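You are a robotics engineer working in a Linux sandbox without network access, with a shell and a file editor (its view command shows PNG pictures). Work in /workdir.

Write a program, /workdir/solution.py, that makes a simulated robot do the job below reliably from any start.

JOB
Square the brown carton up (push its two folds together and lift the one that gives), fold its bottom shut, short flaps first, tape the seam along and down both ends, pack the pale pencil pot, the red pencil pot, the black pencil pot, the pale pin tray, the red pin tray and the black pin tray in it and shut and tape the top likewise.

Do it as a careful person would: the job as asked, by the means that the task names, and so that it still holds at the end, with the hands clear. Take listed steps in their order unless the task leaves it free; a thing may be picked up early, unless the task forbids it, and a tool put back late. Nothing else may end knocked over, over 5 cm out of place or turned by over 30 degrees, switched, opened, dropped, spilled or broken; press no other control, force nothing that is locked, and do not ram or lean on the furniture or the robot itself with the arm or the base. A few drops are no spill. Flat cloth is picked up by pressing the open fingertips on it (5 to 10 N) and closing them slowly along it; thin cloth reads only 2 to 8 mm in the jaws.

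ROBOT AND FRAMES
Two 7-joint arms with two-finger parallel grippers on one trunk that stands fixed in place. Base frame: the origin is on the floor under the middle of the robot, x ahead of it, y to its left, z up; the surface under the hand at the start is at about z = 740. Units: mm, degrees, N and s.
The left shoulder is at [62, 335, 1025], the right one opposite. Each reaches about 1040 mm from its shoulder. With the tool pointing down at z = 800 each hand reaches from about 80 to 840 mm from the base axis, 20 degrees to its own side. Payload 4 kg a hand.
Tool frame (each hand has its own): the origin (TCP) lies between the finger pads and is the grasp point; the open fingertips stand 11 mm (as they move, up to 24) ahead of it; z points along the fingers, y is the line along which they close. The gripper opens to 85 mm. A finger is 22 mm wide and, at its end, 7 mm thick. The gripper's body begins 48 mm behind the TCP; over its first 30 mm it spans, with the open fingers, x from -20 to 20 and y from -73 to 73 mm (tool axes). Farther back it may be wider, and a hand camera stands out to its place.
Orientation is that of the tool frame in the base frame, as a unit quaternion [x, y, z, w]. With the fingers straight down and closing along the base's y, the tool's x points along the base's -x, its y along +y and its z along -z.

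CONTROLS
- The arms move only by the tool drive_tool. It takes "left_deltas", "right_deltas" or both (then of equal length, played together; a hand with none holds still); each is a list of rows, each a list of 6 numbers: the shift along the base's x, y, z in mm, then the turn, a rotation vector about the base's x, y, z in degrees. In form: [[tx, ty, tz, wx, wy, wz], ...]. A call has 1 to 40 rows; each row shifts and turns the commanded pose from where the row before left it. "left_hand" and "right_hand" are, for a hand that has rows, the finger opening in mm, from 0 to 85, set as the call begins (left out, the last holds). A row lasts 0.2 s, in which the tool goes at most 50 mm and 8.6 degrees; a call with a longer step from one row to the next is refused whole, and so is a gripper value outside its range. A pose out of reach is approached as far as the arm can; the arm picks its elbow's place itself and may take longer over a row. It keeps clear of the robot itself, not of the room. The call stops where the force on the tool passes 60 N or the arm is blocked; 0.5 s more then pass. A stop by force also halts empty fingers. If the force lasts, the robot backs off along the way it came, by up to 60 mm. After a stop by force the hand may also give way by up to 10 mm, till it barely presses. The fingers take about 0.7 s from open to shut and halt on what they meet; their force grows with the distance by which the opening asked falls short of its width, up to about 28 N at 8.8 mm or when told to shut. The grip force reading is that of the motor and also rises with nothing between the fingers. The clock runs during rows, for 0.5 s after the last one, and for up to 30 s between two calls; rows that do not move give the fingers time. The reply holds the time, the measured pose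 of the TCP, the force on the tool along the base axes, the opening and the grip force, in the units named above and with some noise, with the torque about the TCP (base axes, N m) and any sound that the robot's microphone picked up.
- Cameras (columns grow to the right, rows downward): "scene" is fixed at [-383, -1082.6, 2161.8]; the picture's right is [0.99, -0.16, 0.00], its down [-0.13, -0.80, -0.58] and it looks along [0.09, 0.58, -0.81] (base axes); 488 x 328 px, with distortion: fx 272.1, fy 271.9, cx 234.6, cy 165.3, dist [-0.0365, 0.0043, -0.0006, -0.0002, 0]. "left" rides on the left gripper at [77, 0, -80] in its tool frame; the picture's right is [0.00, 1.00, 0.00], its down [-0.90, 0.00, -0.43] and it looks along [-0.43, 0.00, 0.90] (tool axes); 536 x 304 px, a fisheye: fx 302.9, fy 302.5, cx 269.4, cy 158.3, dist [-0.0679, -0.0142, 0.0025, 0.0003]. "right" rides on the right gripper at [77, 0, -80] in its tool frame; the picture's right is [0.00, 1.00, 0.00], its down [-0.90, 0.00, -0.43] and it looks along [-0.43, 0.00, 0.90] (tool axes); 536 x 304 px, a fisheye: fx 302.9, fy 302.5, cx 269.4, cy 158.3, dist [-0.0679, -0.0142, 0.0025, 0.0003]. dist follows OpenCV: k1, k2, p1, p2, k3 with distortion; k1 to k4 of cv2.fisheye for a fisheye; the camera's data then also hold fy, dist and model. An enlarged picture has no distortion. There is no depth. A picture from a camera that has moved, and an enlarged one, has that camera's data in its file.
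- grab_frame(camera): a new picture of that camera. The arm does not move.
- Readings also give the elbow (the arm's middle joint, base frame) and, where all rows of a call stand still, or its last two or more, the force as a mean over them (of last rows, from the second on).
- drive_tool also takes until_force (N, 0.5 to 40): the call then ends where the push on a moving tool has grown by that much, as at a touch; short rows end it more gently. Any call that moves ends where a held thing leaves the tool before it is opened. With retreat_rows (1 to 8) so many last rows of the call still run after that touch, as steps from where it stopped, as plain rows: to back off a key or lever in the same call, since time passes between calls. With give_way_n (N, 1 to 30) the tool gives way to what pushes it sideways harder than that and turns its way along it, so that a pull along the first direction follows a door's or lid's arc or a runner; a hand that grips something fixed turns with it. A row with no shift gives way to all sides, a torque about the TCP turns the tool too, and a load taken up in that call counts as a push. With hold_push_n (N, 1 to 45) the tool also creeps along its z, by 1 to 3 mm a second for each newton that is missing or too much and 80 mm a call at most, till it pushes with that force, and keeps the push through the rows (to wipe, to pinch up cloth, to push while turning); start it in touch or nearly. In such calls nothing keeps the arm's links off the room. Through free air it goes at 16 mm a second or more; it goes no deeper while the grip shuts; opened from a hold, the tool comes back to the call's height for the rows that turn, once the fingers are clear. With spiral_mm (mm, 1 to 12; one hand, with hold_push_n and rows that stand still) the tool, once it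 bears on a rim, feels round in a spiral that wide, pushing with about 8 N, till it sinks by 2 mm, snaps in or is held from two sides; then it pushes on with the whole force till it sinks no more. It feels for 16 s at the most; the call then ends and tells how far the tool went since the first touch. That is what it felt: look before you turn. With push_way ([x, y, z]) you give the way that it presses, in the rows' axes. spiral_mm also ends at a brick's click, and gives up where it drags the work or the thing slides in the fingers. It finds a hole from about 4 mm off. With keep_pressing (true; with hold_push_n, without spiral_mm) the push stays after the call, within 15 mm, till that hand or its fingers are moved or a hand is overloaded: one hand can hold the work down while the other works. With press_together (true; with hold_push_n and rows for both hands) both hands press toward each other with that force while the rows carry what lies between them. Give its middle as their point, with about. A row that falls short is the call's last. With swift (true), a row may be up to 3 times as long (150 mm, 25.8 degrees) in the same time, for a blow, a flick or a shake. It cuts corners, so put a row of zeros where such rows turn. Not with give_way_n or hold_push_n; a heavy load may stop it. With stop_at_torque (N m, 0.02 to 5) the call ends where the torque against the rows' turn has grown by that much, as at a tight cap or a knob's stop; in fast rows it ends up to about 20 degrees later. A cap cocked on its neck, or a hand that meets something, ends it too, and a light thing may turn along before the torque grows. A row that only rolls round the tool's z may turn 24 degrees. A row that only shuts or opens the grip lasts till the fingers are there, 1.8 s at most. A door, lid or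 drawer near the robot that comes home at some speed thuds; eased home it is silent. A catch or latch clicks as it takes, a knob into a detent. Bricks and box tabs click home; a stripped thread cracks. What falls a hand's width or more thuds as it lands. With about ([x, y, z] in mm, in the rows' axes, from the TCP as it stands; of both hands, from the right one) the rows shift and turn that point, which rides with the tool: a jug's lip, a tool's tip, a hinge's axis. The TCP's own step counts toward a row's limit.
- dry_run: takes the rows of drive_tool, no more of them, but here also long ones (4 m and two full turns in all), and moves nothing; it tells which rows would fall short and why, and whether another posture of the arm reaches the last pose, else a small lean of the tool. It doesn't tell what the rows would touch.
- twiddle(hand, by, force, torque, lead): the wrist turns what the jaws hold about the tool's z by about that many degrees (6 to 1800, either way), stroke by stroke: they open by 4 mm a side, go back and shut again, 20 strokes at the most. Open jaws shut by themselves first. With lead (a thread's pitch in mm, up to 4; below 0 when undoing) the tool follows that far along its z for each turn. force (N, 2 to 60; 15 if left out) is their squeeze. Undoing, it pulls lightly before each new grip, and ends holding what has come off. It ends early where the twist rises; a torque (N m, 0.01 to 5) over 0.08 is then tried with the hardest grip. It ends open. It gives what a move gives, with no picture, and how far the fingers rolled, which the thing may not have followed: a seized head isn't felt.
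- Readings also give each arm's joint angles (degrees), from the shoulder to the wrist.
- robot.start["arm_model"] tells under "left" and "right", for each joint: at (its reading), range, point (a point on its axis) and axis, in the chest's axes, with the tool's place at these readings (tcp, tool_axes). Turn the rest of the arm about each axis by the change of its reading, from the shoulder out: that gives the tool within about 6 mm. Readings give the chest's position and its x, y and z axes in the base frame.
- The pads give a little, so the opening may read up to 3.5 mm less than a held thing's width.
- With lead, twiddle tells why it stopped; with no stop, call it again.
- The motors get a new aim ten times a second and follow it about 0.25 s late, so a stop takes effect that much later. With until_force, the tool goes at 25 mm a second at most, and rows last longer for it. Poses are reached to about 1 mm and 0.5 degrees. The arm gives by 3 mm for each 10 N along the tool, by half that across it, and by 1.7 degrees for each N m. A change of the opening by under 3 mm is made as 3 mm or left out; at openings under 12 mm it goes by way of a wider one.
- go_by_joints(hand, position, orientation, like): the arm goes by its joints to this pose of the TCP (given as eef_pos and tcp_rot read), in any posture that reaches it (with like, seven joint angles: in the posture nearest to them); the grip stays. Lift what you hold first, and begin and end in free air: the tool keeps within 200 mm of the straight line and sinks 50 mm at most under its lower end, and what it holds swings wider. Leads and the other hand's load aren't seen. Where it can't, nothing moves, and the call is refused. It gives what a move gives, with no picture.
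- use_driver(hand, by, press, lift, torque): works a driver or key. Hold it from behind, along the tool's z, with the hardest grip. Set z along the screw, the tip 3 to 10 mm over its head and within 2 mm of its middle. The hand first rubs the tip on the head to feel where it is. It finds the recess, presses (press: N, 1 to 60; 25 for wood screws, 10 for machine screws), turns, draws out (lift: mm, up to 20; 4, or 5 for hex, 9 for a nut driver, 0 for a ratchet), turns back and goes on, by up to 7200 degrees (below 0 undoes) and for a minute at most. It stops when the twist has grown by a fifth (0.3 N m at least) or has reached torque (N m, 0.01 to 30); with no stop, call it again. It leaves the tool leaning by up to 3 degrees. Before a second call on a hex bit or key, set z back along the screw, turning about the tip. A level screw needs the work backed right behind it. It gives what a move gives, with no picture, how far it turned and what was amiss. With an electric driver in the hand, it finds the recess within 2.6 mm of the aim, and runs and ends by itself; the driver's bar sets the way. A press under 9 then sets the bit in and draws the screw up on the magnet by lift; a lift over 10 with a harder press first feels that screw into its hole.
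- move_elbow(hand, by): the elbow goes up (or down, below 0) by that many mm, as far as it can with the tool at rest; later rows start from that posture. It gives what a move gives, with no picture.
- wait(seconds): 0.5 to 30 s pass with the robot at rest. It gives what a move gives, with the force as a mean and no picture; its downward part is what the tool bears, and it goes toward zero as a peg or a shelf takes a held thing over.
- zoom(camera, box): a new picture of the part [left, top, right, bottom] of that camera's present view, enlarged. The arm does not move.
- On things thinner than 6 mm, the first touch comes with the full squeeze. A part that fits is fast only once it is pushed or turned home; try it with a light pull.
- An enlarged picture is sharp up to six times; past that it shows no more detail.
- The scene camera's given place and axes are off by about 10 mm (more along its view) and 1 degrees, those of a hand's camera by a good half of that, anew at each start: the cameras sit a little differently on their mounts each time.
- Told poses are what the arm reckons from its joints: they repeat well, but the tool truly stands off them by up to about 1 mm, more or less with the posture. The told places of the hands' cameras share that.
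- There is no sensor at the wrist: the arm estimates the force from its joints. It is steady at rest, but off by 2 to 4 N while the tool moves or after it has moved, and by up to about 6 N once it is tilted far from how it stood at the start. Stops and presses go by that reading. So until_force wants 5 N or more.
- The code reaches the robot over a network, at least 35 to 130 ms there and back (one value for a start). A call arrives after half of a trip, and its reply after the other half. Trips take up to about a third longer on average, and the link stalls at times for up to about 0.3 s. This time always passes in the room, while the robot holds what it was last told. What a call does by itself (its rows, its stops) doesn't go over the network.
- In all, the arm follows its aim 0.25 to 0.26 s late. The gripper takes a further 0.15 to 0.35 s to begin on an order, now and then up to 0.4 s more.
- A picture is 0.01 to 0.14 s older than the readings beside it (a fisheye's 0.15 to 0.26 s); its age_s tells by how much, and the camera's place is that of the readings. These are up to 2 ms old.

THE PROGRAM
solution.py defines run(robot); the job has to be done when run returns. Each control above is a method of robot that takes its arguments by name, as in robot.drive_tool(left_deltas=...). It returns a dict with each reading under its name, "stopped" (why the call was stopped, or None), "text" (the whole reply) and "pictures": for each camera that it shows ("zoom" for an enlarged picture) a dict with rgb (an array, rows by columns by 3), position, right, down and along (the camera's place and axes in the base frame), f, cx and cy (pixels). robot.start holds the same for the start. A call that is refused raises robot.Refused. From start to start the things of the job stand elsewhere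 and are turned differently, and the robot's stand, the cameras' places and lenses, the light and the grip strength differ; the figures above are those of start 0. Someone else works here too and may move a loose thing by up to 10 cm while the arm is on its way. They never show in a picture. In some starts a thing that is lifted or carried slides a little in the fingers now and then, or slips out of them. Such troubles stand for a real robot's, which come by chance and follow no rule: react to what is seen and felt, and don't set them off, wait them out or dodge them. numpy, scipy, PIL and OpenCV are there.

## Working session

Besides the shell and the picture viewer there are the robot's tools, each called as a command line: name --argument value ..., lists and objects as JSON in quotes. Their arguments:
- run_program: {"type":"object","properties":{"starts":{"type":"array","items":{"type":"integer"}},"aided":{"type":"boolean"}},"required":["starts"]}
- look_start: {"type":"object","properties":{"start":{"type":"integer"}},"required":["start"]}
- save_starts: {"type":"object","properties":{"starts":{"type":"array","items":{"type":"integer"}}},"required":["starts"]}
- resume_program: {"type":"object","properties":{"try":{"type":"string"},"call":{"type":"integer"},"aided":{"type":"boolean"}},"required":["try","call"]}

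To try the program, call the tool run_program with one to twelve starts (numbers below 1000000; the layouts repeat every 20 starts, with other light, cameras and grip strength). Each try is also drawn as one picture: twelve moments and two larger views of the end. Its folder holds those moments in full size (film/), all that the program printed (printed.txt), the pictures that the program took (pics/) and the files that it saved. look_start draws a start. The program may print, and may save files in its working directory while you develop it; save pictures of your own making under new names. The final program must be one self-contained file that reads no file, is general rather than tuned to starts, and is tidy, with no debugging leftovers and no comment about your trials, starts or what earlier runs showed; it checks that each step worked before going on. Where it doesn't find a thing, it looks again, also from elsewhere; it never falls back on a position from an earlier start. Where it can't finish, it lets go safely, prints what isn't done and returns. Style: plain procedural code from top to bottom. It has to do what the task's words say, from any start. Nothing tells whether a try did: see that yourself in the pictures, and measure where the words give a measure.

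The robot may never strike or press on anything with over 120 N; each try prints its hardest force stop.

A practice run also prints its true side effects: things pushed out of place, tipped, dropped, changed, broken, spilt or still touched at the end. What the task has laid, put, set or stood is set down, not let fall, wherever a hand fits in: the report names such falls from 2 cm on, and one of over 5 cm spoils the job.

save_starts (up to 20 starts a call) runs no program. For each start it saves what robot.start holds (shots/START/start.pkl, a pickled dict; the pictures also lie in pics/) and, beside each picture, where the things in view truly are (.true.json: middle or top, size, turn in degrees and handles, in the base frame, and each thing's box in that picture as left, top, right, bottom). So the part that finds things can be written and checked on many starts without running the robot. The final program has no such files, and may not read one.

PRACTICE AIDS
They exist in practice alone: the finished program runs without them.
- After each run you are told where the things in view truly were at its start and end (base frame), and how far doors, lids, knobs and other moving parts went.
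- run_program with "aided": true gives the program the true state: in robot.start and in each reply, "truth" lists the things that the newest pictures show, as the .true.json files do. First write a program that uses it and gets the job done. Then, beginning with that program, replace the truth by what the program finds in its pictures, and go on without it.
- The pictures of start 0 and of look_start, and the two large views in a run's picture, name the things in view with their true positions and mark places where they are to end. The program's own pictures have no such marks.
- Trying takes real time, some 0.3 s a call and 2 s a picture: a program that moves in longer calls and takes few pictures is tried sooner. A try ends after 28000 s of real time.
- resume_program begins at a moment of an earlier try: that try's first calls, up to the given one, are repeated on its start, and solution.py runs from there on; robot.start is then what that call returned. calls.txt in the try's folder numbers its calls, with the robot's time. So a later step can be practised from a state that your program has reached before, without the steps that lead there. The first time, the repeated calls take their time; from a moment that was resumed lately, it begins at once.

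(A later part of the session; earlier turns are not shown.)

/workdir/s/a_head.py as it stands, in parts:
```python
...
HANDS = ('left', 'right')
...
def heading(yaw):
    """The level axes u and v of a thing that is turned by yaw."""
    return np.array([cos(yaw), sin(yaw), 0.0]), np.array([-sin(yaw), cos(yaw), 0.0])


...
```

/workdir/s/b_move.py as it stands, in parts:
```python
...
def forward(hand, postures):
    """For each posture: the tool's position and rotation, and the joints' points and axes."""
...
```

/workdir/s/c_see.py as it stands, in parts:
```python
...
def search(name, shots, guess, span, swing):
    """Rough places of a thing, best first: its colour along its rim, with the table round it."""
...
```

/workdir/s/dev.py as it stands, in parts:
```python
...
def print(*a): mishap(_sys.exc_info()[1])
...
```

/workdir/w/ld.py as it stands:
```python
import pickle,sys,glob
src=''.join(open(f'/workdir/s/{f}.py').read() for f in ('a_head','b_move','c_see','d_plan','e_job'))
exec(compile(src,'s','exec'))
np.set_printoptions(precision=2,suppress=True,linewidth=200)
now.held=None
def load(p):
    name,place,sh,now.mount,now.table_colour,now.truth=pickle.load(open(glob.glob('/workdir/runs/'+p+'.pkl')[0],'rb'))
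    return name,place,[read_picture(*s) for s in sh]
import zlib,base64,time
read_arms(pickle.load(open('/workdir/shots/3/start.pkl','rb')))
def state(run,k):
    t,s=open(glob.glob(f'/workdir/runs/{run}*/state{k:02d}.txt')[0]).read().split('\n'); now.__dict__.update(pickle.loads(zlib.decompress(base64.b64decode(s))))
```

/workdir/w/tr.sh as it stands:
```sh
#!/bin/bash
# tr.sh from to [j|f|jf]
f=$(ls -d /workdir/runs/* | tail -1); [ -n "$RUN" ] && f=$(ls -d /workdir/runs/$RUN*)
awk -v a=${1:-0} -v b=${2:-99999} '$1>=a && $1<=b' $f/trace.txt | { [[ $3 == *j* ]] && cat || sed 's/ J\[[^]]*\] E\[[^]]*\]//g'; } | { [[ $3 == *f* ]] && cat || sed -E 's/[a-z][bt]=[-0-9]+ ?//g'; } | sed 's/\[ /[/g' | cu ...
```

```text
truly, parts that move: brown carton left bottom flap turns from 90 (shut) to 0 (open) degrees: 0 at the start, 0 to 93.9 on the way, 89.7 at the end; brown carton left wall turns from 90 (shut) to 0 (open) degrees: 2 at the start, 2 to 133.7 on the way, 88.9 at the end; brown carton front bottom flap turns from 90 (shut) to 0 (open) degrees: 0 at the start, 0 to 90.4 on the way, 90 at the end; brown carton left top flap turns from 90 (shut) to 0 (open) degrees: 0 at the start, 0 to 93.3 on the way, 89.9 at the end; brown carton front top flap turns from 90 (shut) to 0 (open) degrees: 0 at the start, -34.5 to 90.3 on the way, 90.2 at the end; brown carton back bottom flap turns from 90 (shut) to 0 (open) degrees: 0 at the start, -3.7 to 90.3 on the way, 90 at the end; brown carton back wall turns from 90 (shut) to 0 (open) degrees: 178 at the start, 46.3 to 178 on the way, 91.1 at the end; brown carton back top flap turns from 90 (shut) to 0 (open) degrees: 0 at the start, -41.1 to 90.4 on the way, 90.2 at the end
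672 pack:1509>shift_item:1500 the red pencil pot does not go down into its place
DONE 1185.8

start 5: the program ran to its end; ended at 1182 s after 450 calls; force stops 0; side effects: none; picture: runs/073_start5/film.png
truly, at the start (base frame, mm): brown carton middle [373.0, -55.0, 742.0], turned -90.0 degrees; pale pencil pot middle [498.0, 364.0, 775.0], turned 46.0 degrees; brown carton inside top [331.0, -55.0, 823.0], turned -90.0 degrees; red pencil pot middle [409.0, 317.0, 775.0], turned 32.0 degrees; black pencil pot middle [312.0, 293.0, 775.0], turned 23.0 degrees; pale pin tray middle [268.0, 160.0, 757.0], turned -118.0 degrees; red pin tray middle [415.0, 140.0, 757.0], turned -15.0 degrees; black pin tray middle [583.0, 216.0, 757.0], turned 24.0 degrees; brown carton left wall middle [373.0, -25.0, 748.0], turned to 2.0 degrees (shut 90.0, open 0.0); brown carton left bottom flap middle [288.0, -25.0, 748.0], turned to 0.0 degrees (shut 90.0, open 0.0); brown carton left top flap middle [458.0, -25.0, 748.0], turned to 0.0 degrees (shut 90.0, open 0.0); brown carton front bottom flap middle [284.0, -55.0, 742.0], turned to 0.0 degrees (shut 90.0, open 0.0); brown carton front top flap middle [462.0, -55.0, 742.0], turned to 0.0 degrees (shut 90.0, open 0.0); brown carton back wall middle [373.0, -215.0, 751.0], turned to 178.0 degrees (shut 90.0, open 0.0); brown carton back bottom flap middle [284.0, -215.0, 751.0], turned to 0.0 degrees (shut 90.0, open 0.0); brown carton back top flap middle [462.0, -215.0, 751.0], turned to 0.0 degrees (shut 90.0, open 0.0)
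truly, at the end (base frame, mm): brown carton middle [501.0, -234.0, 790.0], turned -69.0 degrees; paper label middle [496.0, 770.0, 816.0], turned -90.0 degrees; peen hammer middle [278.0, 762.0, 788.0], turned -90.0 degrees; label feeder middle [549.0, 770.0, 777.0], turned -90.0 degrees; red tape gun middle [393.0, -470.0, 769.0], turned 10.0 degrees
truly, parts that move: brown carton left wall turns from 90 (shut) to 0 (open) degrees: 2 at the start, 2 to 134.1 on the way, 89.8 at the end; brown carton left bottom flap turns from 90 (shut) to 0 (open) degrees: 0 at the start, 0 to 93.4 on the way, 89.7 at the end; brown carton left top flap turns from 90 (shut) to 0 (open) degrees: 0 at the start, 0 to 94.3 on the way, 90 at the end; brown carton front bottom flap turns from 90 (shut) to 0 (open) degrees: 0 at the start, 0 to 90.4 on the way, 90 at the end; brown carton front top flap turns from 90 (shut) to 0 (open) degrees: 0 at the start, -40.4 to 90.3 on the way, 90.3 at the end; brown carton back wall turns from 90 (shut) to 0 (open) degrees: 178 at the start, 45.9 to 178 on the way, 90.2 at the end; brown carton back bottom flap turns from 90 (shut) to 0 (open) degrees: 0 at the start, -4 to 90.3 on the way, 90 at the end; brown carton back top flap turns from 90 (shut) to 0 (open) degrees: 0 at the start, -35.2 to 90.5 on the way, 90.1 at the end
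DONE 1182.2

start 6: the program ran to its end; ended at 825 s after 315 calls; force stops 0; side effects: tape gun is still touched; picture: runs/073_start6/film.png
truly, at the start (base frame, mm): brown carton middle [554.0, -135.0, 742.0], turned -114.0 degrees; pale pencil pot middle [470.0, 316.0, 775.0], turned 123.0 degrees; brown carton inside top [516.0, -118.0, 823.0], turned -114.0 degrees; red pencil pot middle [593.0, 303.0, 775.0], turned 141.0 degrees; black pencil pot middle [425.0, 182.0, 775.0], turned 172.0 degrees; pale pin tray middle [428.0, 88.0, 757.0], turned 42.0 degrees; red pin tray middle [537.0, 163.0, 757.0], turned 21.0 degrees; black pin tray middle [748.0, 122.0, 757.0], turned 135.0 degrees; brown carton left wall middle [567.0, -108.0, 748.0], turned to 2.0 degrees (shut 90.0, open 0.0); brown carton left bottom flap middle [489.0, -73.0, 748.0], turned to 0.0 degrees (shut 90.0, open 0.0); brown carton front bottom flap middle [473.0, -98.0, 742.0], turned to 0.0 degrees (shut 90.0, open 0.0); brown carton left top flap middle [644.0, -143.0, 748.0], turned to 0.0 degrees (shut 90.0, open 0.0); brown carton front top flap middle [635.0, -172.0, 742.0], turned to 0.0 degrees (shut 90.0, open 0.0); brown carton back wall middle [488.0, -281.0, 751.0], turned to 178.0 degrees (shut 90.0, open 0.0); brown carton back bottom flap middle [407.0, -244.0, 751.0], turned to 0.0 degrees (shut 90.0, open 0.0); brown carton back top flap middle [569.0, -317.0, 751.0], turned to 0.0 degrees (shut 90.0, open 0.0)
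truly, at the end (base frame, mm): brown carton middle [384.0, -333.0, 869.0], turned -92.0 degrees; pale pencil pot middle [470.0, 316.0, 775.0], turned 123.0 degrees; brown carton inside top [465.0, -335.0, 911.0], turned -92.0 degrees; red pencil pot middle [593.0, 303.0, 775.0], turned 141.0 degrees; black pencil pot middle [425.0, 182.0, 775.0], turned 172.0 degrees; pale pin tray middle [428.0, 88.0, 757.0], turned 42.0 degrees; red pin tray middle [537.0, 163.0, 757.0], turned 21.0 degrees; black pin tray middle [748.0, 122.0, 757.0], turned 135.0 degrees; red tape gun middle [461.0, -450.0, 1027.0], turned 90.0 degrees; brown carton left bottom flap middle [467.0, -265.0, 913.0], turned to 90.0 degrees (shut 90.0, open 0.0); brown carton back bottom flap middle [506.0, -339.0, 917.0], turned to 90.3 degrees (shut 90.0, open 0.0); brown carton left wall middle [469.0, -225.0, 869.0], turned to 89.2 degrees (shut 90.0, open 0.0); brown carton back wall middle [547.0, -340.0, 869.0], turned to 90.8 degrees (shut 90.0, open 0.0); brown carton front bottom flap middle [424.0, -334.0, 917.0], turned to 90.3 degrees (shut 90.0, open 0.0); brown carton right bottom flap middle [464.0, -407.0, 913.0], turned to 90.0 degrees (shut 90.0, open 0.0); brown carton right wall middle [462.0, -448.0, 869.0], turned to 89.2 degrees (shut 90.0, open 0.0)
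truly, parts that move: brown carton left wall turns from 90 (shut) to 0 (open) degrees: 2 at the start, 2 to 134.3 on the way, 89.2 at the end; brown carton left bottom flap turns from 90 (shut) to 0 (open) degrees: 0 at the start, 0 to 93.6 on the way, 90 at the end; brown carton front bottom flap turns from 90 (shut) to 0 (open) degrees: 0 at the start, 0 to 90.4 on the way, 90.3 at the end; brown carton left top flap turns from 90 (shut) to 0 (open) degrees: 0 at the start, 0 to 0 on the way, 0 at the end; brown carton front top flap turns from 90 (shut) to 0 (open) degrees: 0 at the start, 0 to 1.9 on the way, 1.9 at the end; brown carton back wall turns from 90 (shut) to 0 (open) degrees: 178 at the start, 45.7 to 178 on the way, 90.8 at the end; brown carton back bottom flap turns from 90 (shut) to 0 (open) degrees: 0 at the start, -2.9 to 90.3 on the way, 90.3 at the end; brown carton back top flap turns from 90 (shut) to 0 (open) degrees: 0 at the start, -0.6 to 1.8 on the way, 1.8 at the end
289 tape_seam:1453>lay_tape:1432>move:297 the left hand did not get where it should left hand out of reach, approached as far as the arm can: row 11 (row 11: joint 4 at its end (1 is at the shoulder); short by 4.0 mm and 3.0 degrees)
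420 tape_seam:1453>lay_tape:1432>move:297 the left hand did not get where it should left hand out of reach, approached as far as the arm can: row 12 (row 12: joint 4 at its end (1 is at the shoulder); short by 7.0 mm and 8.0 degrees)
556 tape_seam:1453>lay_tape:1432>move:297 the left hand did not get where it should left hand out of reach, approached as far as the arm can: row 12 (row 12: joint 4 at its end (1 is at the shoulder); short by 5.0 mm and 4.0 degrees)
691 tape_seam:1453>lay_tape:1432>move:297 the left hand did not get where it should left hand out of reach, approached as far as the arm can: row 12 (row 12: joint 4 at its end (1 is at the shoulder); short by 7.0 mm and 8.0 degrees)
825 tape_seam:1453>lay_tape:1432>move:297 the left hand did not get where it should left hand out of reach, approached as far as the arm can: row 12 (row 12: joint 4 at its end (1 is at the shoulder); short by 5.0 mm and 4.0 degrees)
825 print:1651>mishap:1649  left hand out of reach, approached as far as the arm can: row 12 (row 12: joint 4 at its end (1 is at the shoulder); short by 5.0 mm and 4.0 degrees)

start 7: the program ran to its end; ended at 1111 s after 406 calls; force stops 0; side effects: none; picture: runs/073_start7/film.png
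truly, at the start (base frame, mm): brown carton middle [349.0, -135.0, 742.0], turned -73.0 degrees; pale pencil pot middle [384.0, 294.0, 775.0], turned -53.0 degrees; brown carton inside top [308.0, -147.0, 823.0], turned -73.0 degrees; red pencil pot middle [576.0, 346.0, 775.0], turned -66.0 degrees; black pencil pot middle [497.0, 120.0, 775.0], turned 90.0 degrees; pale pin tray middle [399.0, 75.0, 757.0], turned -81.0 degrees; red pin tray middle [339.0, 194.0, 757.0], turned -88.0 degrees; black pin tray middle [618.0, 173.0, 757.0], turned 113.0 degrees; brown carton left top flap middle [421.0, -81.0, 748.0], turned to 0.0 degrees (shut 90.0, open 0.0); brown carton front top flap middle [434.0, -109.0, 742.0], turned to 0.0 degrees (shut 90.0, open 0.0); brown carton left wall middle [340.0, -106.0, 748.0], turned to 2.0 degrees (shut 90.0, open 0.0); paper label middle [546.0, 720.0, 816.0], turned -90.0 degrees; brown carton back top flap middle [480.0, -262.0, 751.0], turned to 0.0 degrees (shut 90.0, open 0.0); brown carton left bottom flap middle [259.0, -130.0, 748.0], turned to 0.0 degrees (shut 90.0, open 0.0); brown carton back wall middle [395.0, -288.0, 751.0], turned to 178.0 degrees (shut 90.0, open 0.0); brown carton front bottom flap middle [264.0, -160.0, 742.0], turned to 0.0 degrees (shut 90.0, open 0.0)
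truly, at the end (base frame, mm): brown carton middle [540.0, -256.0, 790.0], turned -70.0 degrees; peen hammer middle [328.0, 712.0, 788.0], turned -90.0 degrees; paper label middle [546.0, 720.0, 816.0], turned -90.0 degrees; label feeder middle [599.0, 720.0, 777.0], turned -90.0 degrees; red tape gun middle [553.0, -544.0, 769.0], turned 8.0 degrees
truly, parts that move: brown carton left top flap turns from 90 (shut) to 0 (open) degrees: 0 at the start, 0 to 94.2 on the way, 90 at the end; brown carton front top flap turns from 90 (shut) to 0 (open) degrees: 0 at the start, -39.5 to 90.3 on the way, 90.3 at the end; brown carton left wall turns from 90 (shut) to 0 (open) degrees: 2 at the start, 2 to 134.6 on the way, 89.7 at the end; brown carton back top flap turns from 90 (shut) to 0 (open) degrees: 0 at the start, -37.8 to 90.5 on the way, 90.2 at the end; brown carton left bottom flap turns from 90 (shut) to 0 (open) degrees: 0 at the start, 0 to 94.3 on the way, 89.7 at the end; brown carton back wall turns from 90 (shut) to 0 (open) degrees: 178 at the start, 45.4 to 178 on the way, 90.3 at the end; brown carton front bottom flap turns from 90 (shut) to 0 (open) degrees: 0 at the start, 0 to 90.5 on the way, 90 at the end; brown carton back bottom flap turns from 90 (shut) to 0 (open) degrees: 0 at the start, -3.6 to 90.3 on the way, 90 at the end
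DONE 1111.0

start 8: the program ran to its end; ended at 1048 s after 375 calls; force stops 0; side effects: none; picture: runs/073_start8/film.png
truly, at the start (base frame, mm): brown carton middle [346.0, -215.0, 742.0], turned -74.0 degrees; pale pencil pot middle [528.0, 208.0, 775.0], turned 137.0 degrees; brown carton inside top [306.0, -227.0, 823.0], turned -74.0 degrees; red pencil pot middle [618.0, -43.0, 775.0], turned 40.0 degrees; black pencil pot middle [351.0, 46.0, 775.0], turned 90.0 degrees; pale pin tray middle [291.0, 139.0, 757.0], turned 102.0 degrees; red pin tray middle [473.0, 45.0, 757.0], turned -133.0 degrees; black pin tray middle [640.0, 100.0, 757.0], turned -176.0 degrees; leaflet middle [689.0, -332.0, 873.0], turned -90.0 degrees; brown carton back top flap middle [476.0, -344.0, 751.0], turned to 0.0 degrees (shut 90.0, open 0.0); brown carton front top flap middle [431.0, -190.0, 742.0], turned to 0.0 degrees (shut 90.0, open 0.0); brown carton left top flap middle [419.0, -162.0, 748.0], turned to 0.0 degrees (shut 90.0, open 0.0); brown carton back wall middle [390.0, -369.0, 751.0], turned to 178.0 degrees (shut 90.0, open 0.0); brown carton left wall middle [338.0, -186.0, 748.0], turned to 2.0 degrees (shut 90.0, open 0.0); brown carton left bottom flap middle [256.0, -210.0, 748.0], turned to 0.0 degrees (shut 90.0, open 0.0); brown carton back bottom flap middle [305.0, -393.0, 751.0], turned to 0.0 degrees (shut 90.0, open 0.0)
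truly, at the end (base frame, mm): brown carton middle [539.0, -327.0, 790.0], turned -81.0 degrees; peen hammer middle [328.0, 562.0, 788.0], turned -90.0 degrees; paper label middle [546.0, 570.0, 816.0], turned -90.0 degrees; red tape gun middle [492.0, -662.0, 769.0], turned 11.0 degrees; brown carton right top flap middle [469.0, -412.0, 834.0], turned to 89.9 degrees (shut 90.0, open 0.0); brown carton right wall middle [476.0, -452.0, 790.0], turned to 88.6 degrees (shut 90.0, open 0.0); label feeder middle [599.0, 570.0, 777.0], turned -90.0 degrees; brown carton back top flap middle [419.0, -350.0, 838.0], turned to 90.1 degrees (shut 90.0, open 0.0)
truly, parts that move: brown carton back top flap turns from 90 (shut) to 0 (open) degrees: 0 at the start, -34.4 to 90.4 on the way, 90.1 at the end; brown carton front top flap turns from 90 (shut) to 0 (open) degrees: 0 at the start, -41.5 to 90.3 on the way, 90.2 at the end; brown carton left top flap turns from 90 (shut) to 0 (open) degrees: 0 at the start, 0 to 94.2 on the way, 89.9 at the end; brown carton back wall turns from 90 (shut) to 0 (open) degrees: 178 at the start, 46.2 to 178 on the way, 91.4 at the end; brown carton left wall turns from 90 (shut) to 0 (open) degrees: 2 at the start, 2 to 133.9 on the way, 88.6 at the end; brown carton left bottom flap turns from 90 (shut) to 0 (open) degrees: 0 at the start, 0 to 93.6 on the way, 89.7 at the end; brown carton back bottom flap turns from 90 (shut) to 0 (open) degrees: 0 at the start, -3.6 to 90.3 on the way, 90 at the end; brown carton front bottom flap turns from 90 (shut) to 0 (open) degrees: 0 at the start, 0 to 90.4 on the way, 90 at the end
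DONE 1048.2

start 10: the program ran to its end; ended at 756 s after 279 calls; force stops 0; side effects: carton back is still touched; carton back top is still touched; picture: runs/073_start10/film.png
truly, at the start (base frame, mm): pale pencil pot middle [387.0, 217.0, 775.0], turned -5.0 degrees; brown carton inside top [384.0, -63.0, 823.0], turned -89.0 degrees; red pencil pot middle [470.0, 246.0, 775.0], turned 85.0 degrees; black pencil pot middle [471.0, 387.0, 775.0], turned 67.0 degrees; pale pin tray middle [631.0, 229.0, 757.0], turned -2.0 degrees; red pin tray middle [367.0, 352.0, 757.0], turned -110.0 degrees; black pin tray middle [411.0, 92.0, 757.0], turned -179.0 degrees; brown carton left bottom flap middle [341.0, -34.0, 748.0], turned to 0.0 degrees (shut 90.0, open 0.0); brown carton left wall middle [425.0, -32.0, 748.0], turned to 2.0 degrees (shut 90.0, open 0.0); brown carton front bottom flap middle [337.0, -64.0, 742.0], turned to 0.0 degrees (shut 90.0, open 0.0); brown carton left top flap middle [510.0, -30.0, 748.0], turned to 0.0 degrees (shut 90.0, open 0.0); brown carton front top flap middle [515.0, -60.0, 742.0], turned to 0.0 degrees (shut 90.0, open 0.0); brown carton back bottom flap middle [340.0, -224.0, 751.0], turned to 0.0 degrees (shut 90.0, open 0.0); brown carton back wall middle [429.0, -222.0, 751.0], turned to 178.0 degrees (shut 90.0, open 0.0); brown carton back top flap middle [518.0, -220.0, 751.0], turned to 0.0 degrees (shut 90.0, open 0.0); leaflet middle [737.0, -88.0, 873.0], turned -94.0 degrees
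truly, at the end (base frame, mm): pale pencil pot middle [387.0, 217.0, 775.0], turned -5.0 degrees; brown carton inside top [406.0, -298.0, 823.0], turned -71.0 degrees; red pencil pot middle [470.0, 246.0, 775.0], turned 85.0 degrees; black pencil pot middle [471.0, 387.0, 775.0], turned 67.0 degrees; pale pin tray middle [631.0, 229.0, 757.0], turned -2.0 degrees; red pin tray middle [367.0, 352.0, 757.0], turned -110.0 degrees; black pin tray middle [411.0, 92.0, 757.0], turned -179.0 degrees; brown carton back top flap middle [530.0, -259.0, 896.0], turned to 13.0 degrees (shut 90.0, open 0.0); brown carton back wall middle [448.0, -288.0, 905.0], turned to 91.8 degrees (shut 90.0, open 0.0); brown carton back bottom flap middle [402.0, -304.0, 865.0], turned to 89.9 degrees (shut 90.0, open 0.0); brown carton left bottom flap middle [381.0, -234.0, 822.0], turned to 89.7 degrees (shut 90.0, open 0.0); brown carton right bottom flap middle [428.0, -368.0, 825.0], turned to 89.7 degrees (shut 90.0, open 0.0); brown carton right top flap middle [564.0, -363.0, 823.0], turned to 1.4 degrees (shut 90.0, open 0.0); brown carton left wall middle [410.0, -180.0, 824.0], turned to 88.2 degrees (shut 90.0, open 0.0); brown carton front bottom flap middle [400.0, -300.0, 782.0], turned to 90.0 degrees (shut 90.0, open 0.0); brown carton left top flap middle [490.0, -153.0, 823.0], turned to 1.1 degrees (shut 90.0, open 0.0)
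truly, parts that move: brown carton left bottom flap turns from 90 (shut) to 0 (open) degrees: 0 at the start, 0 to 93.6 on the way, 89.7 at the end; brown carton left wall turns from 90 (shut) to 0 (open) degrees: 2 at the start, 2 to 134.6 on the way, 88.2 at the end; brown carton front bottom flap turns from 90 (shut) to 0 (open) degrees: 0 at the start, 0 to 90.4 on the way, 90 at the end; brown carton left top flap turns from 90 (shut) to 0 (open) degrees: 0 at the start, 0 to 1.8 on the way, 1.1 at the end; brown carton front top flap turns from 90 (shut) to 0 (open) degrees: 0 at the start, 0 to 2.1 on the way, 1.3 at the end; brown carton back bottom flap turns from 90 (shut) to 0 (open) degrees: 0 at the start, -3.6 to 90.3 on the way, 89.9 at the end; brown carton back wall turns from 90 (shut) to 0 (open) degrees: 178 at the start, 45.4 to 178 on the way, 91.8 at the end; brown carton back top flap turns from 90 (shut) to 0 (open) degrees: 0 at the start, -0.3 to 13 on the way, 13 at the end
538 spread_long_flaps:1359>move:297 the left hand did not get where it should
592 spread_long_flaps:1359>move:297 the left hand did not get where it should
647 spread_long_flaps:1359>move:297 the left hand did not get where it should
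702 spread_long_flaps:1359>move:297 the left hand did not get where it should
756 spread_long_flaps:1359>move:297 the left hand did not get where it should
756 print:1651>mishap:1649

start 16: the program ran to its end; ended at 1098 s after 425 calls; force stops 0; side effects: none; picture: runs/073_start16/film.png
truly, at the start (base frame, mm): brown carton middle [423.0, -155.0, 742.0], turned -90.0 degrees; pale pencil pot middle [343.0, 135.0, 775.0], turned -144.0 degrees; brown carton inside top [381.0, -155.0, 823.0], turned -90.0 degrees; red pencil pot middle [409.0, 215.0, 775.0], turned 86.0 degrees; black pencil pot middle [516.0, 150.0, 775.0], turned -158.0 degrees; pale pin tray middle [343.0, 35.0, 757.0], turned 85.0 degrees; red pin tray middle [311.0, 266.0, 757.0], turned -67.0 degrees; black pin tray middle [468.0, 61.0, 757.0], turned 26.0 degrees; brown carton left wall middle [423.0, -125.0, 748.0], turned to 2.0 degrees (shut 90.0, open 0.0); brown carton left bottom flap middle [338.0, -125.0, 748.0], turned to 0.0 degrees (shut 90.0, open 0.0); brown carton left top flap middle [508.0, -125.0, 748.0], turned to 0.0 degrees (shut 90.0, open 0.0); brown carton front bottom flap middle [334.0, -155.0, 742.0], turned to 0.0 degrees (shut 90.0, open 0.0); brown carton back wall middle [423.0, -315.0, 751.0], turned to 178.0 degrees (shut 90.0, open 0.0); brown carton front top flap middle [512.0, -155.0, 742.0], turned to 0.0 degrees (shut 90.0, open 0.0); brown carton back bottom flap middle [334.0, -315.0, 751.0], turned to 0.0 degrees (shut 90.0, open 0.0); brown carton back top flap middle [512.0, -315.0, 751.0], turned to 0.0 degrees (shut 90.0, open 0.0)
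truly, at the end (base frame, mm): brown carton middle [539.0, -253.0, 790.0], turned -70.0 degrees; peen hammer middle [328.0, 662.0, 788.0], turned -90.0 degrees; paper label middle [546.0, 670.0, 816.0], turned -90.0 degrees; red tape gun middle [441.0, -569.0, 769.0], turned 10.0 degrees; label feeder middle [599.0, 670.0, 777.0], turned -90.0 degrees
truly, parts that move: brown carton left wall turns from 90 (shut) to 0 (open) degrees: 2 at the start, 2 to 135 on the way, 89.5 at the end; brown carton left bottom flap turns from 90 (shut) to 0 (open) degrees: 0 at the start, 0 to 93.8 on the way, 89.7 at the end; brown carton left top flap turns from 90 (shut) to 0 (open) degrees: 0 at the start, 0 to 94.1 on the way, 90 at the end; brown carton front bottom flap turns from 90 (shut) to 0 (open) degrees: 0 at the start, 0 to 90.4 on the way, 90 at the end; brown carton back wall turns from 90 (shut) to 0 (open) degrees: 178 at the start, 45 to 178 on the way, 90.5 at the end; brown carton front top flap turns from 90 (shut) to 0 (open) degrees: 0 at the start, -39.9 to 90.3 on the way, 90.3 at the end; brown carton back bottom flap turns from 90 (shut) to 0 (open) degrees: 0 at the start, -3.6 to 90.3 on the way, 90 at the end; brown carton back top flap turns from 90 (shut) to 0 (open) degrees: 0 at the start, -37.2 to 90.5 on the way, 90.1 at the end
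572 pack:1509>shift_item:1490 the pale pencil pot is no longer under the hand
DONE 1098.2

start 17: the program ran to its end; ended at 202 s after 104 calls; force stops 0; side effects: none; picture: runs/073_start17/film.png
truly, at the start (base frame, mm): brown carton middle [339.0, -158.0, 742.0], turned -82.0 degrees; pale pencil pot middle [378.0, 190.0, 775.0], turned -90.0 degrees; brown carton inside top [297.0, -164.0, 823.0], turned -82.0 degrees; red pencil pot middle [525.0, 189.0, 775.0], turned -163.0 degrees; black pencil pot middle [695.0, 141.0, 775.0], turned -176.0 degrees; pale pin tray middle [314.0, 29.0, 757.0], turned -144.0 degrees; red pin tray middle [467.0, 38.0, 757.0], turned 124.0 degrees; black pin tray middle [590.0, 54.0, 757.0], turned 164.0 degrees; brown carton left top flap middle [419.0, -116.0, 748.0], turned to 0.0 degrees (shut 90.0, open 0.0); brown carton front top flap middle [427.0, -146.0, 742.0], turned to 0.0 degrees (shut 90.0, open 0.0); brown carton left wall middle [335.0, -128.0, 748.0], turned to 2.0 degrees (shut 90.0, open 0.0); brown carton back top flap middle [450.0, -304.0, 751.0], turned to 0.0 degrees (shut 90.0, open 0.0); brown carton back wall middle [362.0, -316.0, 751.0], turned to 178.0 degrees (shut 90.0, open 0.0); brown carton left bottom flap middle [250.0, -140.0, 748.0], turned to 0.0 degrees (shut 90.0, open 0.0); brown carton front bottom flap middle [251.0, -171.0, 742.0], turned to 0.0 degrees (shut 90.0, open 0.0); brown carton back bottom flap middle [274.0, -329.0, 751.0], turned to 0.0 degrees (shut 90.0, open 0.0)
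truly, at the end (base frame, mm): pale pencil pot middle [378.0, 190.0, 775.0], turned -90.0 degrees; brown carton inside top [297.0, -164.0, 823.0], turned -82.0 degrees; red pencil pot middle [525.0, 189.0, 775.0], turned -163.0 degrees; black pencil pot middle [695.0, 141.0, 775.0], turned -176.0 degrees; pale pin tray middle [314.0, 29.0, 757.0], turned -144.0 degrees; red pin tray middle [467.0, 38.0, 757.0], turned 124.0 degrees; black pin tray middle [590.0, 54.0, 757.0], turned 164.0 degrees; brown carton back bottom flap middle [274.0, -329.0, 751.0], turned to 0.0 degrees (shut 90.0, open 0.0); brown carton back wall middle [362.0, -316.0, 751.0], turned to 178.0 degrees (shut 90.0, open 0.0); brown carton front bottom flap middle [251.0, -171.0, 742.0], turned to 0.0 degrees (shut 90.0, open 0.0); brown carton left bottom flap middle [250.0, -140.0, 748.0], turned to 0.0 degrees (shut 90.0, open 0.0); brown carton back top flap middle [450.0, -304.0, 751.0], turned to 0.0 degrees (shut 90.0, open 0.0); brown carton left wall middle [335.0, -128.0, 748.0], turned to 2.0 degrees (shut 90.0, open 0.0); brown carton front top flap middle [427.0, -146.0, 742.0], turned to 0.0 degrees (shut 90.0, open 0.0); brown carton left top flap middle [419.0, -116.0, 748.0], turned to 0.0 degrees (shut 90.0, open 0.0); red tape gun middle [479.0, -566.0, 769.0], turned 18.0 degrees
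truly, parts that move: brown carton left top flap turns from 90 (shut) to 0 (open) degrees: 0 at the start, 0 to 0 on the way, 0 at the end; brown carton front top flap turns from 90 (shut) to 0 (open) degrees: 0 at the start, 0 to 0 on the way, 0 at the end; brown carton left wall turns from 90 (shut) to 0 (open) degrees: 2 at the start, 2 to 2 on the way, 2 at the end; brown carton back top flap turns from 90 (shut) to 0 (open) degrees: 0 at the start, 0 to 0 on the way, 0 at the end; brown carton back wall turns from 90 (shut) to 0 (open) degrees: 178 at the start, 178 to 178 on the way, 178 at the end; brown carton left bottom flap turns from 90 (shut) to 0 (open) degrees: 0 at the start, 0 to 0 on the way, 0 at the end; brown carton front bottom flap turns from 90 (shut) to 0 (open) degrees: 0 at the start, 0 to 0 on the way, 0 at the end; brown carton back bottom flap turns from 90 (shut) to 0 (open) degrees: 0 at the start, 0 to 0 on the way, 0 at the end
62 square_up:1246>come_near:1097>approach:1242>drag_flat_carton:1225>move:297 the right hand did not get where it should right hand out of reach, approached as far as the arm can: row 4 (row 4: joint 4 at its end (1 is at the shoulder); short by 41.0 mm and 0.0 degrees)
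98 square_up:1246>come_near:1097>approach:1242>drag_flat_carton:1225>move:297 the right hand did not get where it should right hand out of reach, approached as far as the arm can: row 4 (row 4: joint 4 at its end (1 is at the shoulder); short by 40.0 mm and 0.0 degrees)
134 square_up:1246>come_near:1097>approach:1242>drag_flat_carton:1225>move:297 the right hand did not get where it should right hand out of reach, approached as far as the arm can: row 4 (row 4: joint 4 at its end (1 is at the shoulder); short by 40.0 mm and 0.0 degrees)
170 square_up:1246>come_near:1097>approach:1242>drag_flat_carton:1225>move:297 the right hand did not get where it should right hand out of reach, approached as far as the arm can: row 4 (row 4: joint 4 at its end (1 is at the shoulder); short by 41.0 mm and 0.0 degrees)
202 square_up:1246>come_near:1097>approach:1242>drag_flat_carton:1225>move:297 the right hand did not get where it should right hand out of reach, approached as far as the arm can: row 4 (row 4: joint 4 at its end (1 is at the shoulder); short by 41.0 mm and 0.0 degrees)
202 print:1651>mishap:1649  right hand out of reach, approached as far as the arm can: row 4 (row 4: joint 4 at its end (1 is at the shoulder); short by 41.0 mm and 0.0 degrees)

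start 18: the program ran to its end; ended at 541 s after 217 calls; force stops 0; side effects: none; picture: runs/073_start18/film.png
truly, at the start (base frame, mm): brown carton middle [448.0, -280.0, 742.0], turned -71.0 degrees; pale pencil pot middle [447.0, 100.0, 775.0], turned -102.0 degrees; brown carton inside top [408.0, -294.0, 823.0], turned -71.0 degrees; red pencil pot middle [367.0, -94.0, 775.0], turned 169.0 degrees; black pencil pot middle [351.0, 47.0, 775.0], turned 20.0 degrees; pale pin tray middle [590.0, 93.0, 757.0], turned 57.0 degrees; red pin tray middle [460.0, -11.0, 757.0], turned 165.0 degrees; black pin tray middle [627.0, -115.0, 757.0], turned -147.0 degrees; brown carton back wall middle [500.0, -431.0, 751.0], turned to 178.0 degrees (shut 90.0, open 0.0); brown carton back bottom flap middle [417.0, -460.0, 751.0], turned to 0.0 degrees (shut 90.0, open 0.0); brown carton back top flap middle [584.0, -401.0, 751.0], turned to 0.0 degrees (shut 90.0, open 0.0); brown carton left wall middle [438.0, -251.0, 748.0], turned to 2.0 degrees (shut 90.0, open 0.0); brown carton front bottom flap middle [364.0, -309.0, 742.0], turned to 0.0 degrees (shut 90.0, open 0.0); brown carton front top flap middle [531.0, -250.0, 742.0], turned to 0.0 degrees (shut 90.0, open 0.0); brown carton left bottom flap middle [357.0, -279.0, 748.0], turned to 0.0 degrees (shut 90.0, open 0.0); brown carton left top flap middle [518.0, -223.0, 748.0], turned to 0.0 degrees (shut 90.0, open 0.0)
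truly, at the end (base frame, mm): brown carton middle [361.0, -348.0, 869.0], turned -83.0 degrees; pale pencil pot middle [447.0, 100.0, 775.0], turned -102.0 degrees; brown carton inside top [442.0, -338.0, 911.0], turned -83.0 degrees; red pencil pot middle [367.0, -94.0, 775.0], turned 169.0 degrees; black pencil pot middle [351.0, 47.0, 775.0], turned 20.0 degrees; pale pin tray middle [590.0, 93.0, 757.0], turned 57.0 degrees; red pin tray middle [460.0, -11.0, 757.0], turned 165.0 degrees; black pin tray middle [627.0, -115.0, 757.0], turned -147.0 degrees; peen hammer middle [378.0, 562.0, 788.0], turned -90.0 degrees; red tape gun middle [580.0, -644.0, 769.0], turned 75.0 degrees; paper label middle [596.0, 570.0, 816.0], turned -90.0 degrees; brown carton right wall middle [456.0, -450.0, 869.0], turned to 88.6 degrees (shut 90.0, open 0.0); brown carton right bottom flap middle [452.0, -410.0, 913.0], turned to 89.9 degrees (shut 90.0, open 0.0)
truly, parts that move: brown carton back wall turns from 90 (shut) to 0 (open) degrees: 178 at the start, 45.8 to 178 on the way, 91.4 at the end; brown carton back bottom flap turns from 90 (shut) to 0 (open) degrees: 0 at the start, -3.9 to 90.3 on the way, 90.2 at the end; brown carton back top flap turns from 90 (shut) to 0 (open) degrees: 0 at the start, -0.3 to 1.2 on the way, -0.3 at the end; brown carton left wall turns from 90 (shut) to 0 (open) degrees: 2 at the start, 2 to 134.2 on the way, 88.6 at the end; brown carton front bottom flap turns from 90 (shut) to 0 (open) degrees: 0 at the start, -0.1 to 90.4 on the way, 90.2 at the end; brown carton front top flap turns from 90 (shut) to 0 (open) degrees: 0 at the start, -0.1 to 1.8 on the way, -0.1 at the end; brown carton left bottom flap turns from 90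 (shut) to 0 (open) degrees: 0 at the start, 0 to 94 on the way, 89.9 at the end; brown carton left top flap turns from 90 (shut) to 0 (open) degrees: 0 at the start, 0 to 0 on the way, 0 at the end
340 tape_seam:1453>lay_tape:1448>put_gun_down:1207>carry_gun:1203>move:282>check_hold:254 the tape gun has slipped out of the fingers heard: thud
410 look_again:1544>look_at:1091>look_for:1076>shoot_from:1009>travel:361>travel:356>move:297 the right hand did not get where it should right hand out of reach, approached as far as the arm can: row 10 (row 10: joint 6 at its end (1 is at the shoulder); short by 42.0 mm and 0.0 degrees
452 look_again:1544>look_at:1091>look_for:1076>shoot_from:1009>travel:361>travel:356>move:297 the right hand did not get where it should right hand out of reach, approached as far as the arm can: row 10 (row 10: joint 6 at its end (1 is at the shoulder); short by 44.0 mm and 0.0 degrees
496 look_again:1544>look_at:1091>look_for:1076>shoot_from:1009>travel:361>travel:356>move:297 the right hand did not get where it should right hand out of reach, approached as far as the arm can: row 10 (row 10: joint 6 at its end (1 is at the shoulder); short by 42.0 mm and 0.0 degrees
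541 look_again:1544>look_at:1091>look_for:1076>shoot_from:1009>travel:361>travel:356>move:297 the right hand did not get where it should right hand out of reach, approached as far as the arm can: row 10 (row 10: joint 6 at its end (1 is at the shoulder); short by 42.0 mm and 0.0 degrees
541 print:1651>mishap:1649  right hand out of reach, approached as far as the arm can: row 10 (row 10: joint 6 at its end (1 is at the shoulder); short by 42.0 mm and 0.0 degrees

start 19: the program ran to its end; ended at 183 s after 92 calls; force stops 0; side effects: none; picture: runs/073_start19/film.png
truly, at the start (base frame, mm): brown carton middle [399.0, -247.0, 742.0], turned -106.0 degrees; pale pencil pot middle [526.0, 191.0, 775.0], turned -63.0 degrees; brown carton inside top [358.0, -236.0, 823.0], turned -106.0 degrees; red pencil pot middle [348.0, 62.0, 775.0], turned -94.0 degrees; black pencil pot middle [412.0, -35.0, 775.0], turned -96.0 degrees; pale pin tray middle [311.0, -55.0, 757.0], turned -6.0 degrees; red pin tray middle [487.0, 53.0, 757.0], turned 83.0 degrees; black pin tray middle [635.0, -64.0, 757.0], turned 103.0 degrees; brown carton left top flap middle [489.0, -242.0, 748.0], turned to 0.0 degrees (shut 90.0, open 0.0); brown carton front top flap middle [484.0, -272.0, 742.0], turned to 0.0 degrees (shut 90.0, open 0.0); brown carton left wall middle [407.0, -218.0, 748.0], turned to 2.0 degrees (shut 90.0, open 0.0); brown carton back top flap middle [440.0, -426.0, 751.0], turned to 0.0 degrees (shut 90.0, open 0.0); leaflet middle [680.0, -397.0, 873.0], turned -99.0 degrees; brown carton back wall middle [355.0, -401.0, 751.0], turned to 178.0 degrees (shut 90.0, open 0.0); brown carton left bottom flap middle [325.0, -195.0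, 748.0], turned to 0.0 degrees (shut 90.0, open 0.0); brown carton front bottom flap middle [313.0, -223.0, 742.0], turned to 0.0 degrees (shut 90.0, open 0.0)
truly, at the end (base frame, mm): pale pencil pot middle [526.0, 191.0, 775.0], turned -63.0 degrees; brown carton inside top [358.0, -236.0, 823.0], turned -106.0 degrees; red pencil pot middle [348.0, 62.0, 775.0], turned -94.0 degrees; black pencil pot middle [412.0, -35.0, 775.0], turned -96.0 degrees; pale pin tray middle [311.0, -55.0, 757.0], turned -6.0 degrees; red pin tray middle [487.0, 53.0, 757.0], turned 83.0 degrees; black pin tray middle [635.0, -64.0, 757.0], turned 103.0 degrees; brown carton back bottom flap middle [270.0, -377.0, 751.0], turned to 0.0 degrees (shut 90.0, open 0.0); brown carton back wall middle [355.0, -401.0, 751.0], turned to 178.0 degrees (shut 90.0, open 0.0); brown carton front bottom flap middle [313.0, -223.0, 742.0], turned to 0.0 degrees (shut 90.0, open 0.0); brown carton left bottom flap middle [325.0, -195.0, 748.0], turned to 0.0 degrees (shut 90.0, open 0.0); brown carton back top flap middle [440.0, -426.0, 751.0], turned to 0.0 degrees (shut 90.0, open 0.0); brown carton left wall middle [407.0, -218.0, 748.0], turned to 2.0 degrees (shut 90.0, open 0.0); brown carton front top flap middle [484.0, -272.0, 742.0], turned to 0.0 degrees (shut 90.0, open 0.0); brown carton left top flap middle [489.0, -242.0, 748.0], turned to 0.0 degrees (shut 90.0, open 0.0); leaflet middle [680.0, -397.0, 873.0], turned -99.0 degrees
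truly, parts that move: brown carton left top flap turns from 90 (shut) to 0 (open) degrees: 0 at the start, 0 to 0 on the way, 0 at the end; brown carton front top flap turns from 90 (shut) to 0 (open) degrees: 0 at the start, 0 to 0 on the way, 0 at the end; brown carton left wall turns from 90 (shut) to 0 (open) degrees: 2 at the start, 2 to 2 on the way, 2 at the end; brown carton back top flap turns from 90 (shut) to 0 (open) degrees: 0 at the start, 0 to 0 on the way, 0 at the end; brown carton back wall turns from 90 (shut) to 0 (open) degrees: 178 at the start, 178 to 178 on the way, 178 at the end; brown carton left bottom flap turns from 90 (shut) to 0 (open) degrees: 0 at the start, 0 to 0 on the way, 0 at the end; brown carton front bottom flap turns from 90 (shut) to 0 (open) degrees: 0 at the start, 0 to 0 on the way, 0 at the end; brown carton back bottom flap turns from 90 (shut) to 0 (open) degrees: 0 at the start, 0 to 0 on the way, 0 at the end
49 square_up:1246>come_near:1097>approach:1242>drag_flat_carton:1225>move:297 the right hand did not get where it should right hand out of reach, approached as far as the arm can: row 4 (row 4: joint 4 at its end (1 is at the shoulder); short by 12.0 mm and 0.0 degrees)
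80 square_up:1246>come_near:1097>approach:1242>drag_flat_carton:1225>move:297 the right hand did not get where it should right hand out of reach, approached as far as the arm can: row 4 (row 4: joint 4 at its end (1 is at the shoulder); short by 30.0 mm and 0.0 degrees)
117 square_up:1246>come_near:1097>approach:1242>drag_flat_carton:1225>move:297 the right hand did not get where it should right hand out of reach, approached as far as the arm can: row 4 (row 4: joint 4 at its end (1 is at the shoulder); short by 30.0 mm and 0.0 degrees)
150 square_up:1246>come_near:1097>approach:1242>drag_flat_carton:1225>move:297 the right hand did not get where it should right hand out of reach, approached as far as the arm can: row 4 (row 4: joint 4 at its end (1 is at the shoulder); short by 30.0 mm and 0.0 degrees)
183 square_up:1246>come_near:1097>approach:1242>drag_flat_carton:1225>move:297 the right hand did not get where it should right hand out of reach, approached as far as the arm can: row 4 (row 4: joint 4 at its end (1 is at the shoulder); short by 30.0 mm and 0.0 degrees)
183 print:1651>mishap:1649  right hand out of reach, approached as far as the arm can: row 4 (row 4: joint 4 at its end (1 is at the shoulder); short by 30.0 mm and 0.0 degrees)
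```

```bash
cd /workdir; sed -n '/^6 stand/,$p' runs/073_start10/log.txt | head -14 | cut -c1-150; RUN=073_start10 w/tr.sh 440 520 | grep carry | cut -c1-170
```

```text
6 stand it upright t 389.7
  430 inverted carton [ 418 -338  -82    2   90   90   92   83    0    0    3    2] 0.82 err [-2.  -0.4  0. ] lb=90 rb=90 fb=90 bb=90 lt=0 rt=-0 lw=88
  463 lying carton [ 357 -296  -50   -1    1    5   -3    0   90   90   89   89] 0.97 err [25.3 25.8 33. ] rb=90 rt=0 ft=1 lt=-0 bt=1 lw=88
  477 lying carton [ 358 -291  -49    0    1    5   -3    2   90   90   89   89] 0.81 err [26.9 31.3 33. ] rb=90 lb=90 rt=0 lt=-0 ft=1 bt=1 lw=88
  514 upright carton [ 478 -273  -71    0   11    7    1   -4   90   90   90   90] 0.90 err [ 31.   12.9 -34. ] bb=90 lb=90 fb=90 bt=1 rt=1 lt=1 lw=88
7 open its top t 513.8
  536 upright carton [ 480 -277  -71    0   10    7   -1    0   90   90   90   90] 0.84 err [ 32.7   8.1 -34. ] bb=90 lb=90 fb=90 bt=1 rt=1 lt=1 lw=88
!! 538 spread_long_flaps:1359>move:297 the left hand did not get where it should
  575 upright carton [ 478 -272  -71    0   11    7    2   -5   90   90   90   90] 0.89 err [ 30.6  13.  -34. ] bb=90 lb=90 fb=90 bt=2 rt=1 lt=1 lw=88
  590 upright carton [ 479 -277  -71    0   11    6    0    0   90   90   90   90] 0.84 err [ 32.    8.8 -34. ] bb=90 lb=90 fb=90 bt=2 rt=1 lt=1 lw=88
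!! 592 spread_long_flaps:1359>move:297 the left hand did not get where it should
  630 upright carton [ 478 -273  -71    0   11    7    2   -5   90   90   90   90] 0.89 err [ 31.4  13.  -34. ] bb=90 lb=90 fb=90 bt=2 lt=1 rt=1 lw=88
  645 upright carton [ 479 -277  -71    0   11    6    0    0   90   90   90   90] 0.83 err [ 32.4   8.5 -34. ] bb=90 lb=90 fb=90 bt=2 rt=1 lt=1 lw=88
!! 647 spread_long_flaps:1359>move:297 the left hand did not get where it should
441.0 carry:15 L[376 -217 980] F[-4 1 -2] g85 R[414 -468 982] F[3 0 -1] g85 |lw=88 [353 -351 984] y-77 t121 STOP stopped in row 7 (left hand): the held thing left the too
448.1 carry:15 L[457 -152 859] F[-2 2 -1] g85 R[542 -379 862] F[0 -1 -1] g85 |lw=88 [392 -267 790] y-49 t90
449.5 carry:15 L[458 -152 844] F[-2 2 -1] g85 R[543 -380 847] F[0 1 -1] g85 |lw=88 [392 -267 790] y-49 t90
451.3 carry:15 L[447 -122 845] F[-2 1 -2] g85 R[553 -410 847] F[0 -1 -1] g85 |lw=88 [392 -267 790] y-49 t90
483.7 carry:12 L[257 -174 848] F[-6 -1 -2] g85 R[462 -408 847] F[0 0 -2] g85 |lw=88 [392 -267 790] y-49 t90
485.5 carry:15 L[274 -197 846] F[-10 4 0] g86 R[443 -386 848] F[6 -5 -1] g85 |lw=88 [388 -263 790] y-49 t90
494.1 carry:15 L[440 -154 856] F[-4 10 1] g86 R[529 -392 855] F[3 -8 -3] g85 |lw=88 [438 -288 811] y-72 t6
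495.3 carry:15 L[440 -154 805] F[-5 10 2] g86 R[528 -391 804] F[3 -9 -3] g85 |lw=88 [438 -288 760] y-72 t6
496.8 carry:15 L[440 -155 799] F[-8 12 18] g86 R[529 -392 789] F[4 -10 -4] g85 |lw=88 [438 -286 749] y-72 t7
498.6 carry:15 L[434 -131 799] F[4 -4 13] g84 R[538 -416 789] F[1 1 -1] g85 |lw=88 [446 -283 742] y-71 t0
```

```bash
cd /workdir; RUN=073_start10 w/tr.sh 428 442 j | cut -c1-250; RUN=073_start10 w/tr.sh 100 170 | grep carry | cut -c1-170;  grep -h "carry:15.*left the tool" runs/073_*/trace.txt | sed 's/ J\[[^]]*\] E\[[^]]*\]//g' | sed -E 's/[a-z][bt]=[-0-9]+ ?//g' | cut -c1-160; ls runs/073_start10/v*carton.png | tail -12 | head -4
```

```text
428.9 go_by_joints:3 R[417 -494 1090] F[1 -1 0] g85 J[-85 42 -28 102 126 -92 44] E[79 -611 1338] |lw=88 [339 -347 869] y-82 t90
430.3 come_near:4 L[377 -190 1004] F[-5 0 -2] g85 J[13 45 -66 125 -32 -49 102] E[346 274 1328] R[417 -493 1006] F[0 -1 -1] g85 J[-83 52 -26 104 129 -86 53] E[93 -659 1285] |lw=88 [339 -347 869] y-82 t90
437.0 carry:12 L[373 -190 875] F[-4 0 -2] g85 J[21 65 -56 129 -15 -68 98] E[418 203 1207] R[418 -493 877] F[1 0 1] g85 J[-81 69 -22 100 134 -80 63] E[118 -717 1181] |lw=88 [339 -347 869] y-82 t90
438.8 carry:15 L[376 -217 873] F[-6 11 -1] g86 J[23 65 -56 124 -17 -65 100] E[413 189 1206] R[413 -468 876] F[3 -11 -3] g86 J[-81 67 -22 105 132 -76 67] E[117 -713 1189] |lw=88 [340 -348 869] y-83 t90
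441.0 carry:15 L[376 -217 980] F[-4 1 -2] g85 J[18 49 -64 122 -33 -51 103] E[361 241 1305] R[414 -468 982] F[3 0 -1] g85 J[-82 52 -25 108 130 -82 57] E[100 -660 1283] |lw=88 [353 -351 984] y-77 t121 STOP stopped in row 7 (left hand): the held thing l
154.8 carry:12 L[426 -31 842] F[-4 0 -1] g85 R[434 -338 845] F[0 -2 1] g85 |lw=76 [430 -166 742] y-89 t0
156.6 carry:15 L[430 -56 842] F[-6 14 0] g86 R[434 -312 846] F[2 -15 3] g86 |lw=89 [433 -183 742] y-89 t0
165.0 carry:15 L[420 -211 881] F[-4 15 -1] g86 R[467 -463 881] F[2 -15 0] g86 |lw=90 [343 -354 880] y-81 t90
166.3 carry:15 L[420 -211 869] F[-5 17 3] g86 R[467 -462 870] F[3 -14 5] g86 |lw=90 [343 -353 869] y-80 t90
168.1 carry:15 L[414 -184 868] F[-2 1 0] g85 R[471 -488 866] F[0 2 -2] g85 |lw=90 [343 -353 869] y-80 t90
441.0 carry:15 L[ 376 -217 980] F[-4 1 -2] g85 R[ 414 -468 982] F[ 3 0 -1] g85 |lw=88 [ 353 -351 984] y-77 t121 STOP stopped in row 7 (left hand): the held thin
429.3 carry:15 L[ 424 -234 995] F[0 0 1] g86 R[ 445 -489 994] F[-1 -3 -2] g85 |lw=89 [ 397 -365 1032] y-86 t144 STOP stopped in row 19 (left hand): the held thi
455.3 carry:15 L[ 411 -120 848] F[ 1 -2 0] g85 R[ 505 -374 844] F[ 0 0 -1] g85 |lw=90 [ 454 -250 905] y-71 t180 STOP stopped in row 3 (left hand): the held thin
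runs/073_start10/v022_lying_carton.png
runs/073_start10/v023_lying_carton.png
runs/073_start10/v024_upright_carton.png
runs/073_start10/v025_upright_carton.png
```

```bash
cd /workdir/w; cat > q.py <<'E'
exec(open('ld.py').read())
import re
for f in sorted(glob.glob('/workdir/runs/07[13]_*/trace.txt')):
    L=[l for l in open(f) if ' carry:' in l]; out=[]
    for i,l in enumerate(L):
        if 'carry:12' in l and i+1<len(L):
            l=L[i+1]; yaw=float(re.search(r' y(-?\d+) t',l).group(1)) if ' y-' in l else -80; u,v=heading(yaw); s=''
            for h,J,F in zip(HANDS,re.findall(r'J\[([^]]*)\]',l),re.findall(r'F\[([^]]*)\]',l)):
                R=forward(h,np.array([J.split()],float))[1][0]; z=R[:,2]
                s+=' %.0f/%.0f F%.0f'%(np.degrees(np.arcsin(abs(z@u))),np.degrees(np.arctan2(z@v,-z[2])),abs(np.array(F.split(),float)@u))
            out.append(s)
    print(f.split('/')[-2],' |'.join(out))
E
python3 q.py; cd ..;  RUN=073_start$(grep -l "^429.3 carry" runs/073*/trace.txt | sed 's/.*start//;s/\/.*//') w/tr.sh 420 442 | grep carry | cut -c1-170
```

```text
071_start11  58/26 F14 58/85 F13 | 57/39 F13 58/83 F12 | 48/55 F14 59/86 F13
071_start12  58/26 F11 58/85 F10 | 56/41 F12 50/84 F9 | 57/56 F11 49/84 F9
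071_start13  58/26 F20 58/85 F16 | 57/24 F14 49/85 F8 | 44/71 F15 51/84 F7
071_start14  57/25 F12 58/86 F16 | 57/39 F8 57/84 F13 | 56/57 F10 48/84 F15
071_start3  58/26 F11 58/84 F16 | 57/24 F7 57/83 F12 | 57/56 F11 48/54 F14
071_start9  48/25 F11 48/85 F9 | 58/22 F9 57/84 F5 | 46/42 F13 58/82 F10
073_start0  57/25 F9 57/86 F9 | 58/56 F12 57/83 F11 | 58/71 F13 49/86 F10
073_start1  58/41 F10 59/86 F13
073_start10  57/27 F14 58/85 F15 | 57/41 F12 48/83 F11 | 48/23 F10 47/84 F8
073_start16  58/25 F15 57/85 F11 | 57/41 F10 49/84 F11 | 47/41 F13 48/85 F12
073_start17 
073_start18  57/25 F17 48/86 F15
073_start19 
073_start2  57/40 F9 59/85 F11 | 57/41 F10 59/83 F11 | 47/72 F14 58/85 F14
073_start5  58/25 F16 58/85 F14 | 58/25 F12 58/82 F12 | 49/25 F15 47/85 F14
073_start6  56/71 F9 59/55 F10
073_start7  48/25 F17 58/86 F15 | 58/40 F15 47/85 F12 | 46/41 F13 48/86 F12
073_start8  57/26 F16 58/86 F14 | 58/39 F11 47/83 F11 | 55/58 F14 51/82 F13
422.9 carry:12 L[364 -192 874] F[2 -2 2] g85 R[419 -494 877] F[-1 -1 -1] g85 |lw=89 [335 -352 869] y-81 t90
424.6 carry:15 L[368 -219 873] F[-1 10 3] g87 R[415 -468 876] F[2 -11 -2] g86 |lw=89 [335 -353 870] y-81 t90
429.3 carry:15 L[424 -234 995] F[0 0 1] g86 R[445 -489 994] F[-1 -3 -2] g85 |lw=89 [397 -365 1032] y-86 t144 STOP stopped in row 19 (left hand): the held thing left the t
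433.7 carry:15 L[484 -253 865] F[1 11 9] g86 R[481 -505 863] F[0 -11 5] g86 |lw=89 [493 -377 909] y-88 t152
435.0 carry:15 L[484 -253 852] F[-1 14 12] g86 R[481 -505 848] F[0 -11 6] g86 |lw=89 [492 -378 909] y-89 t153
436.8 carry:15 L[479 -228 846] F[0 -2 2] g85 R[483 -531 845] F[1 1 -1] g85 |lw=89 [392 -378 905] y-84 t180
```

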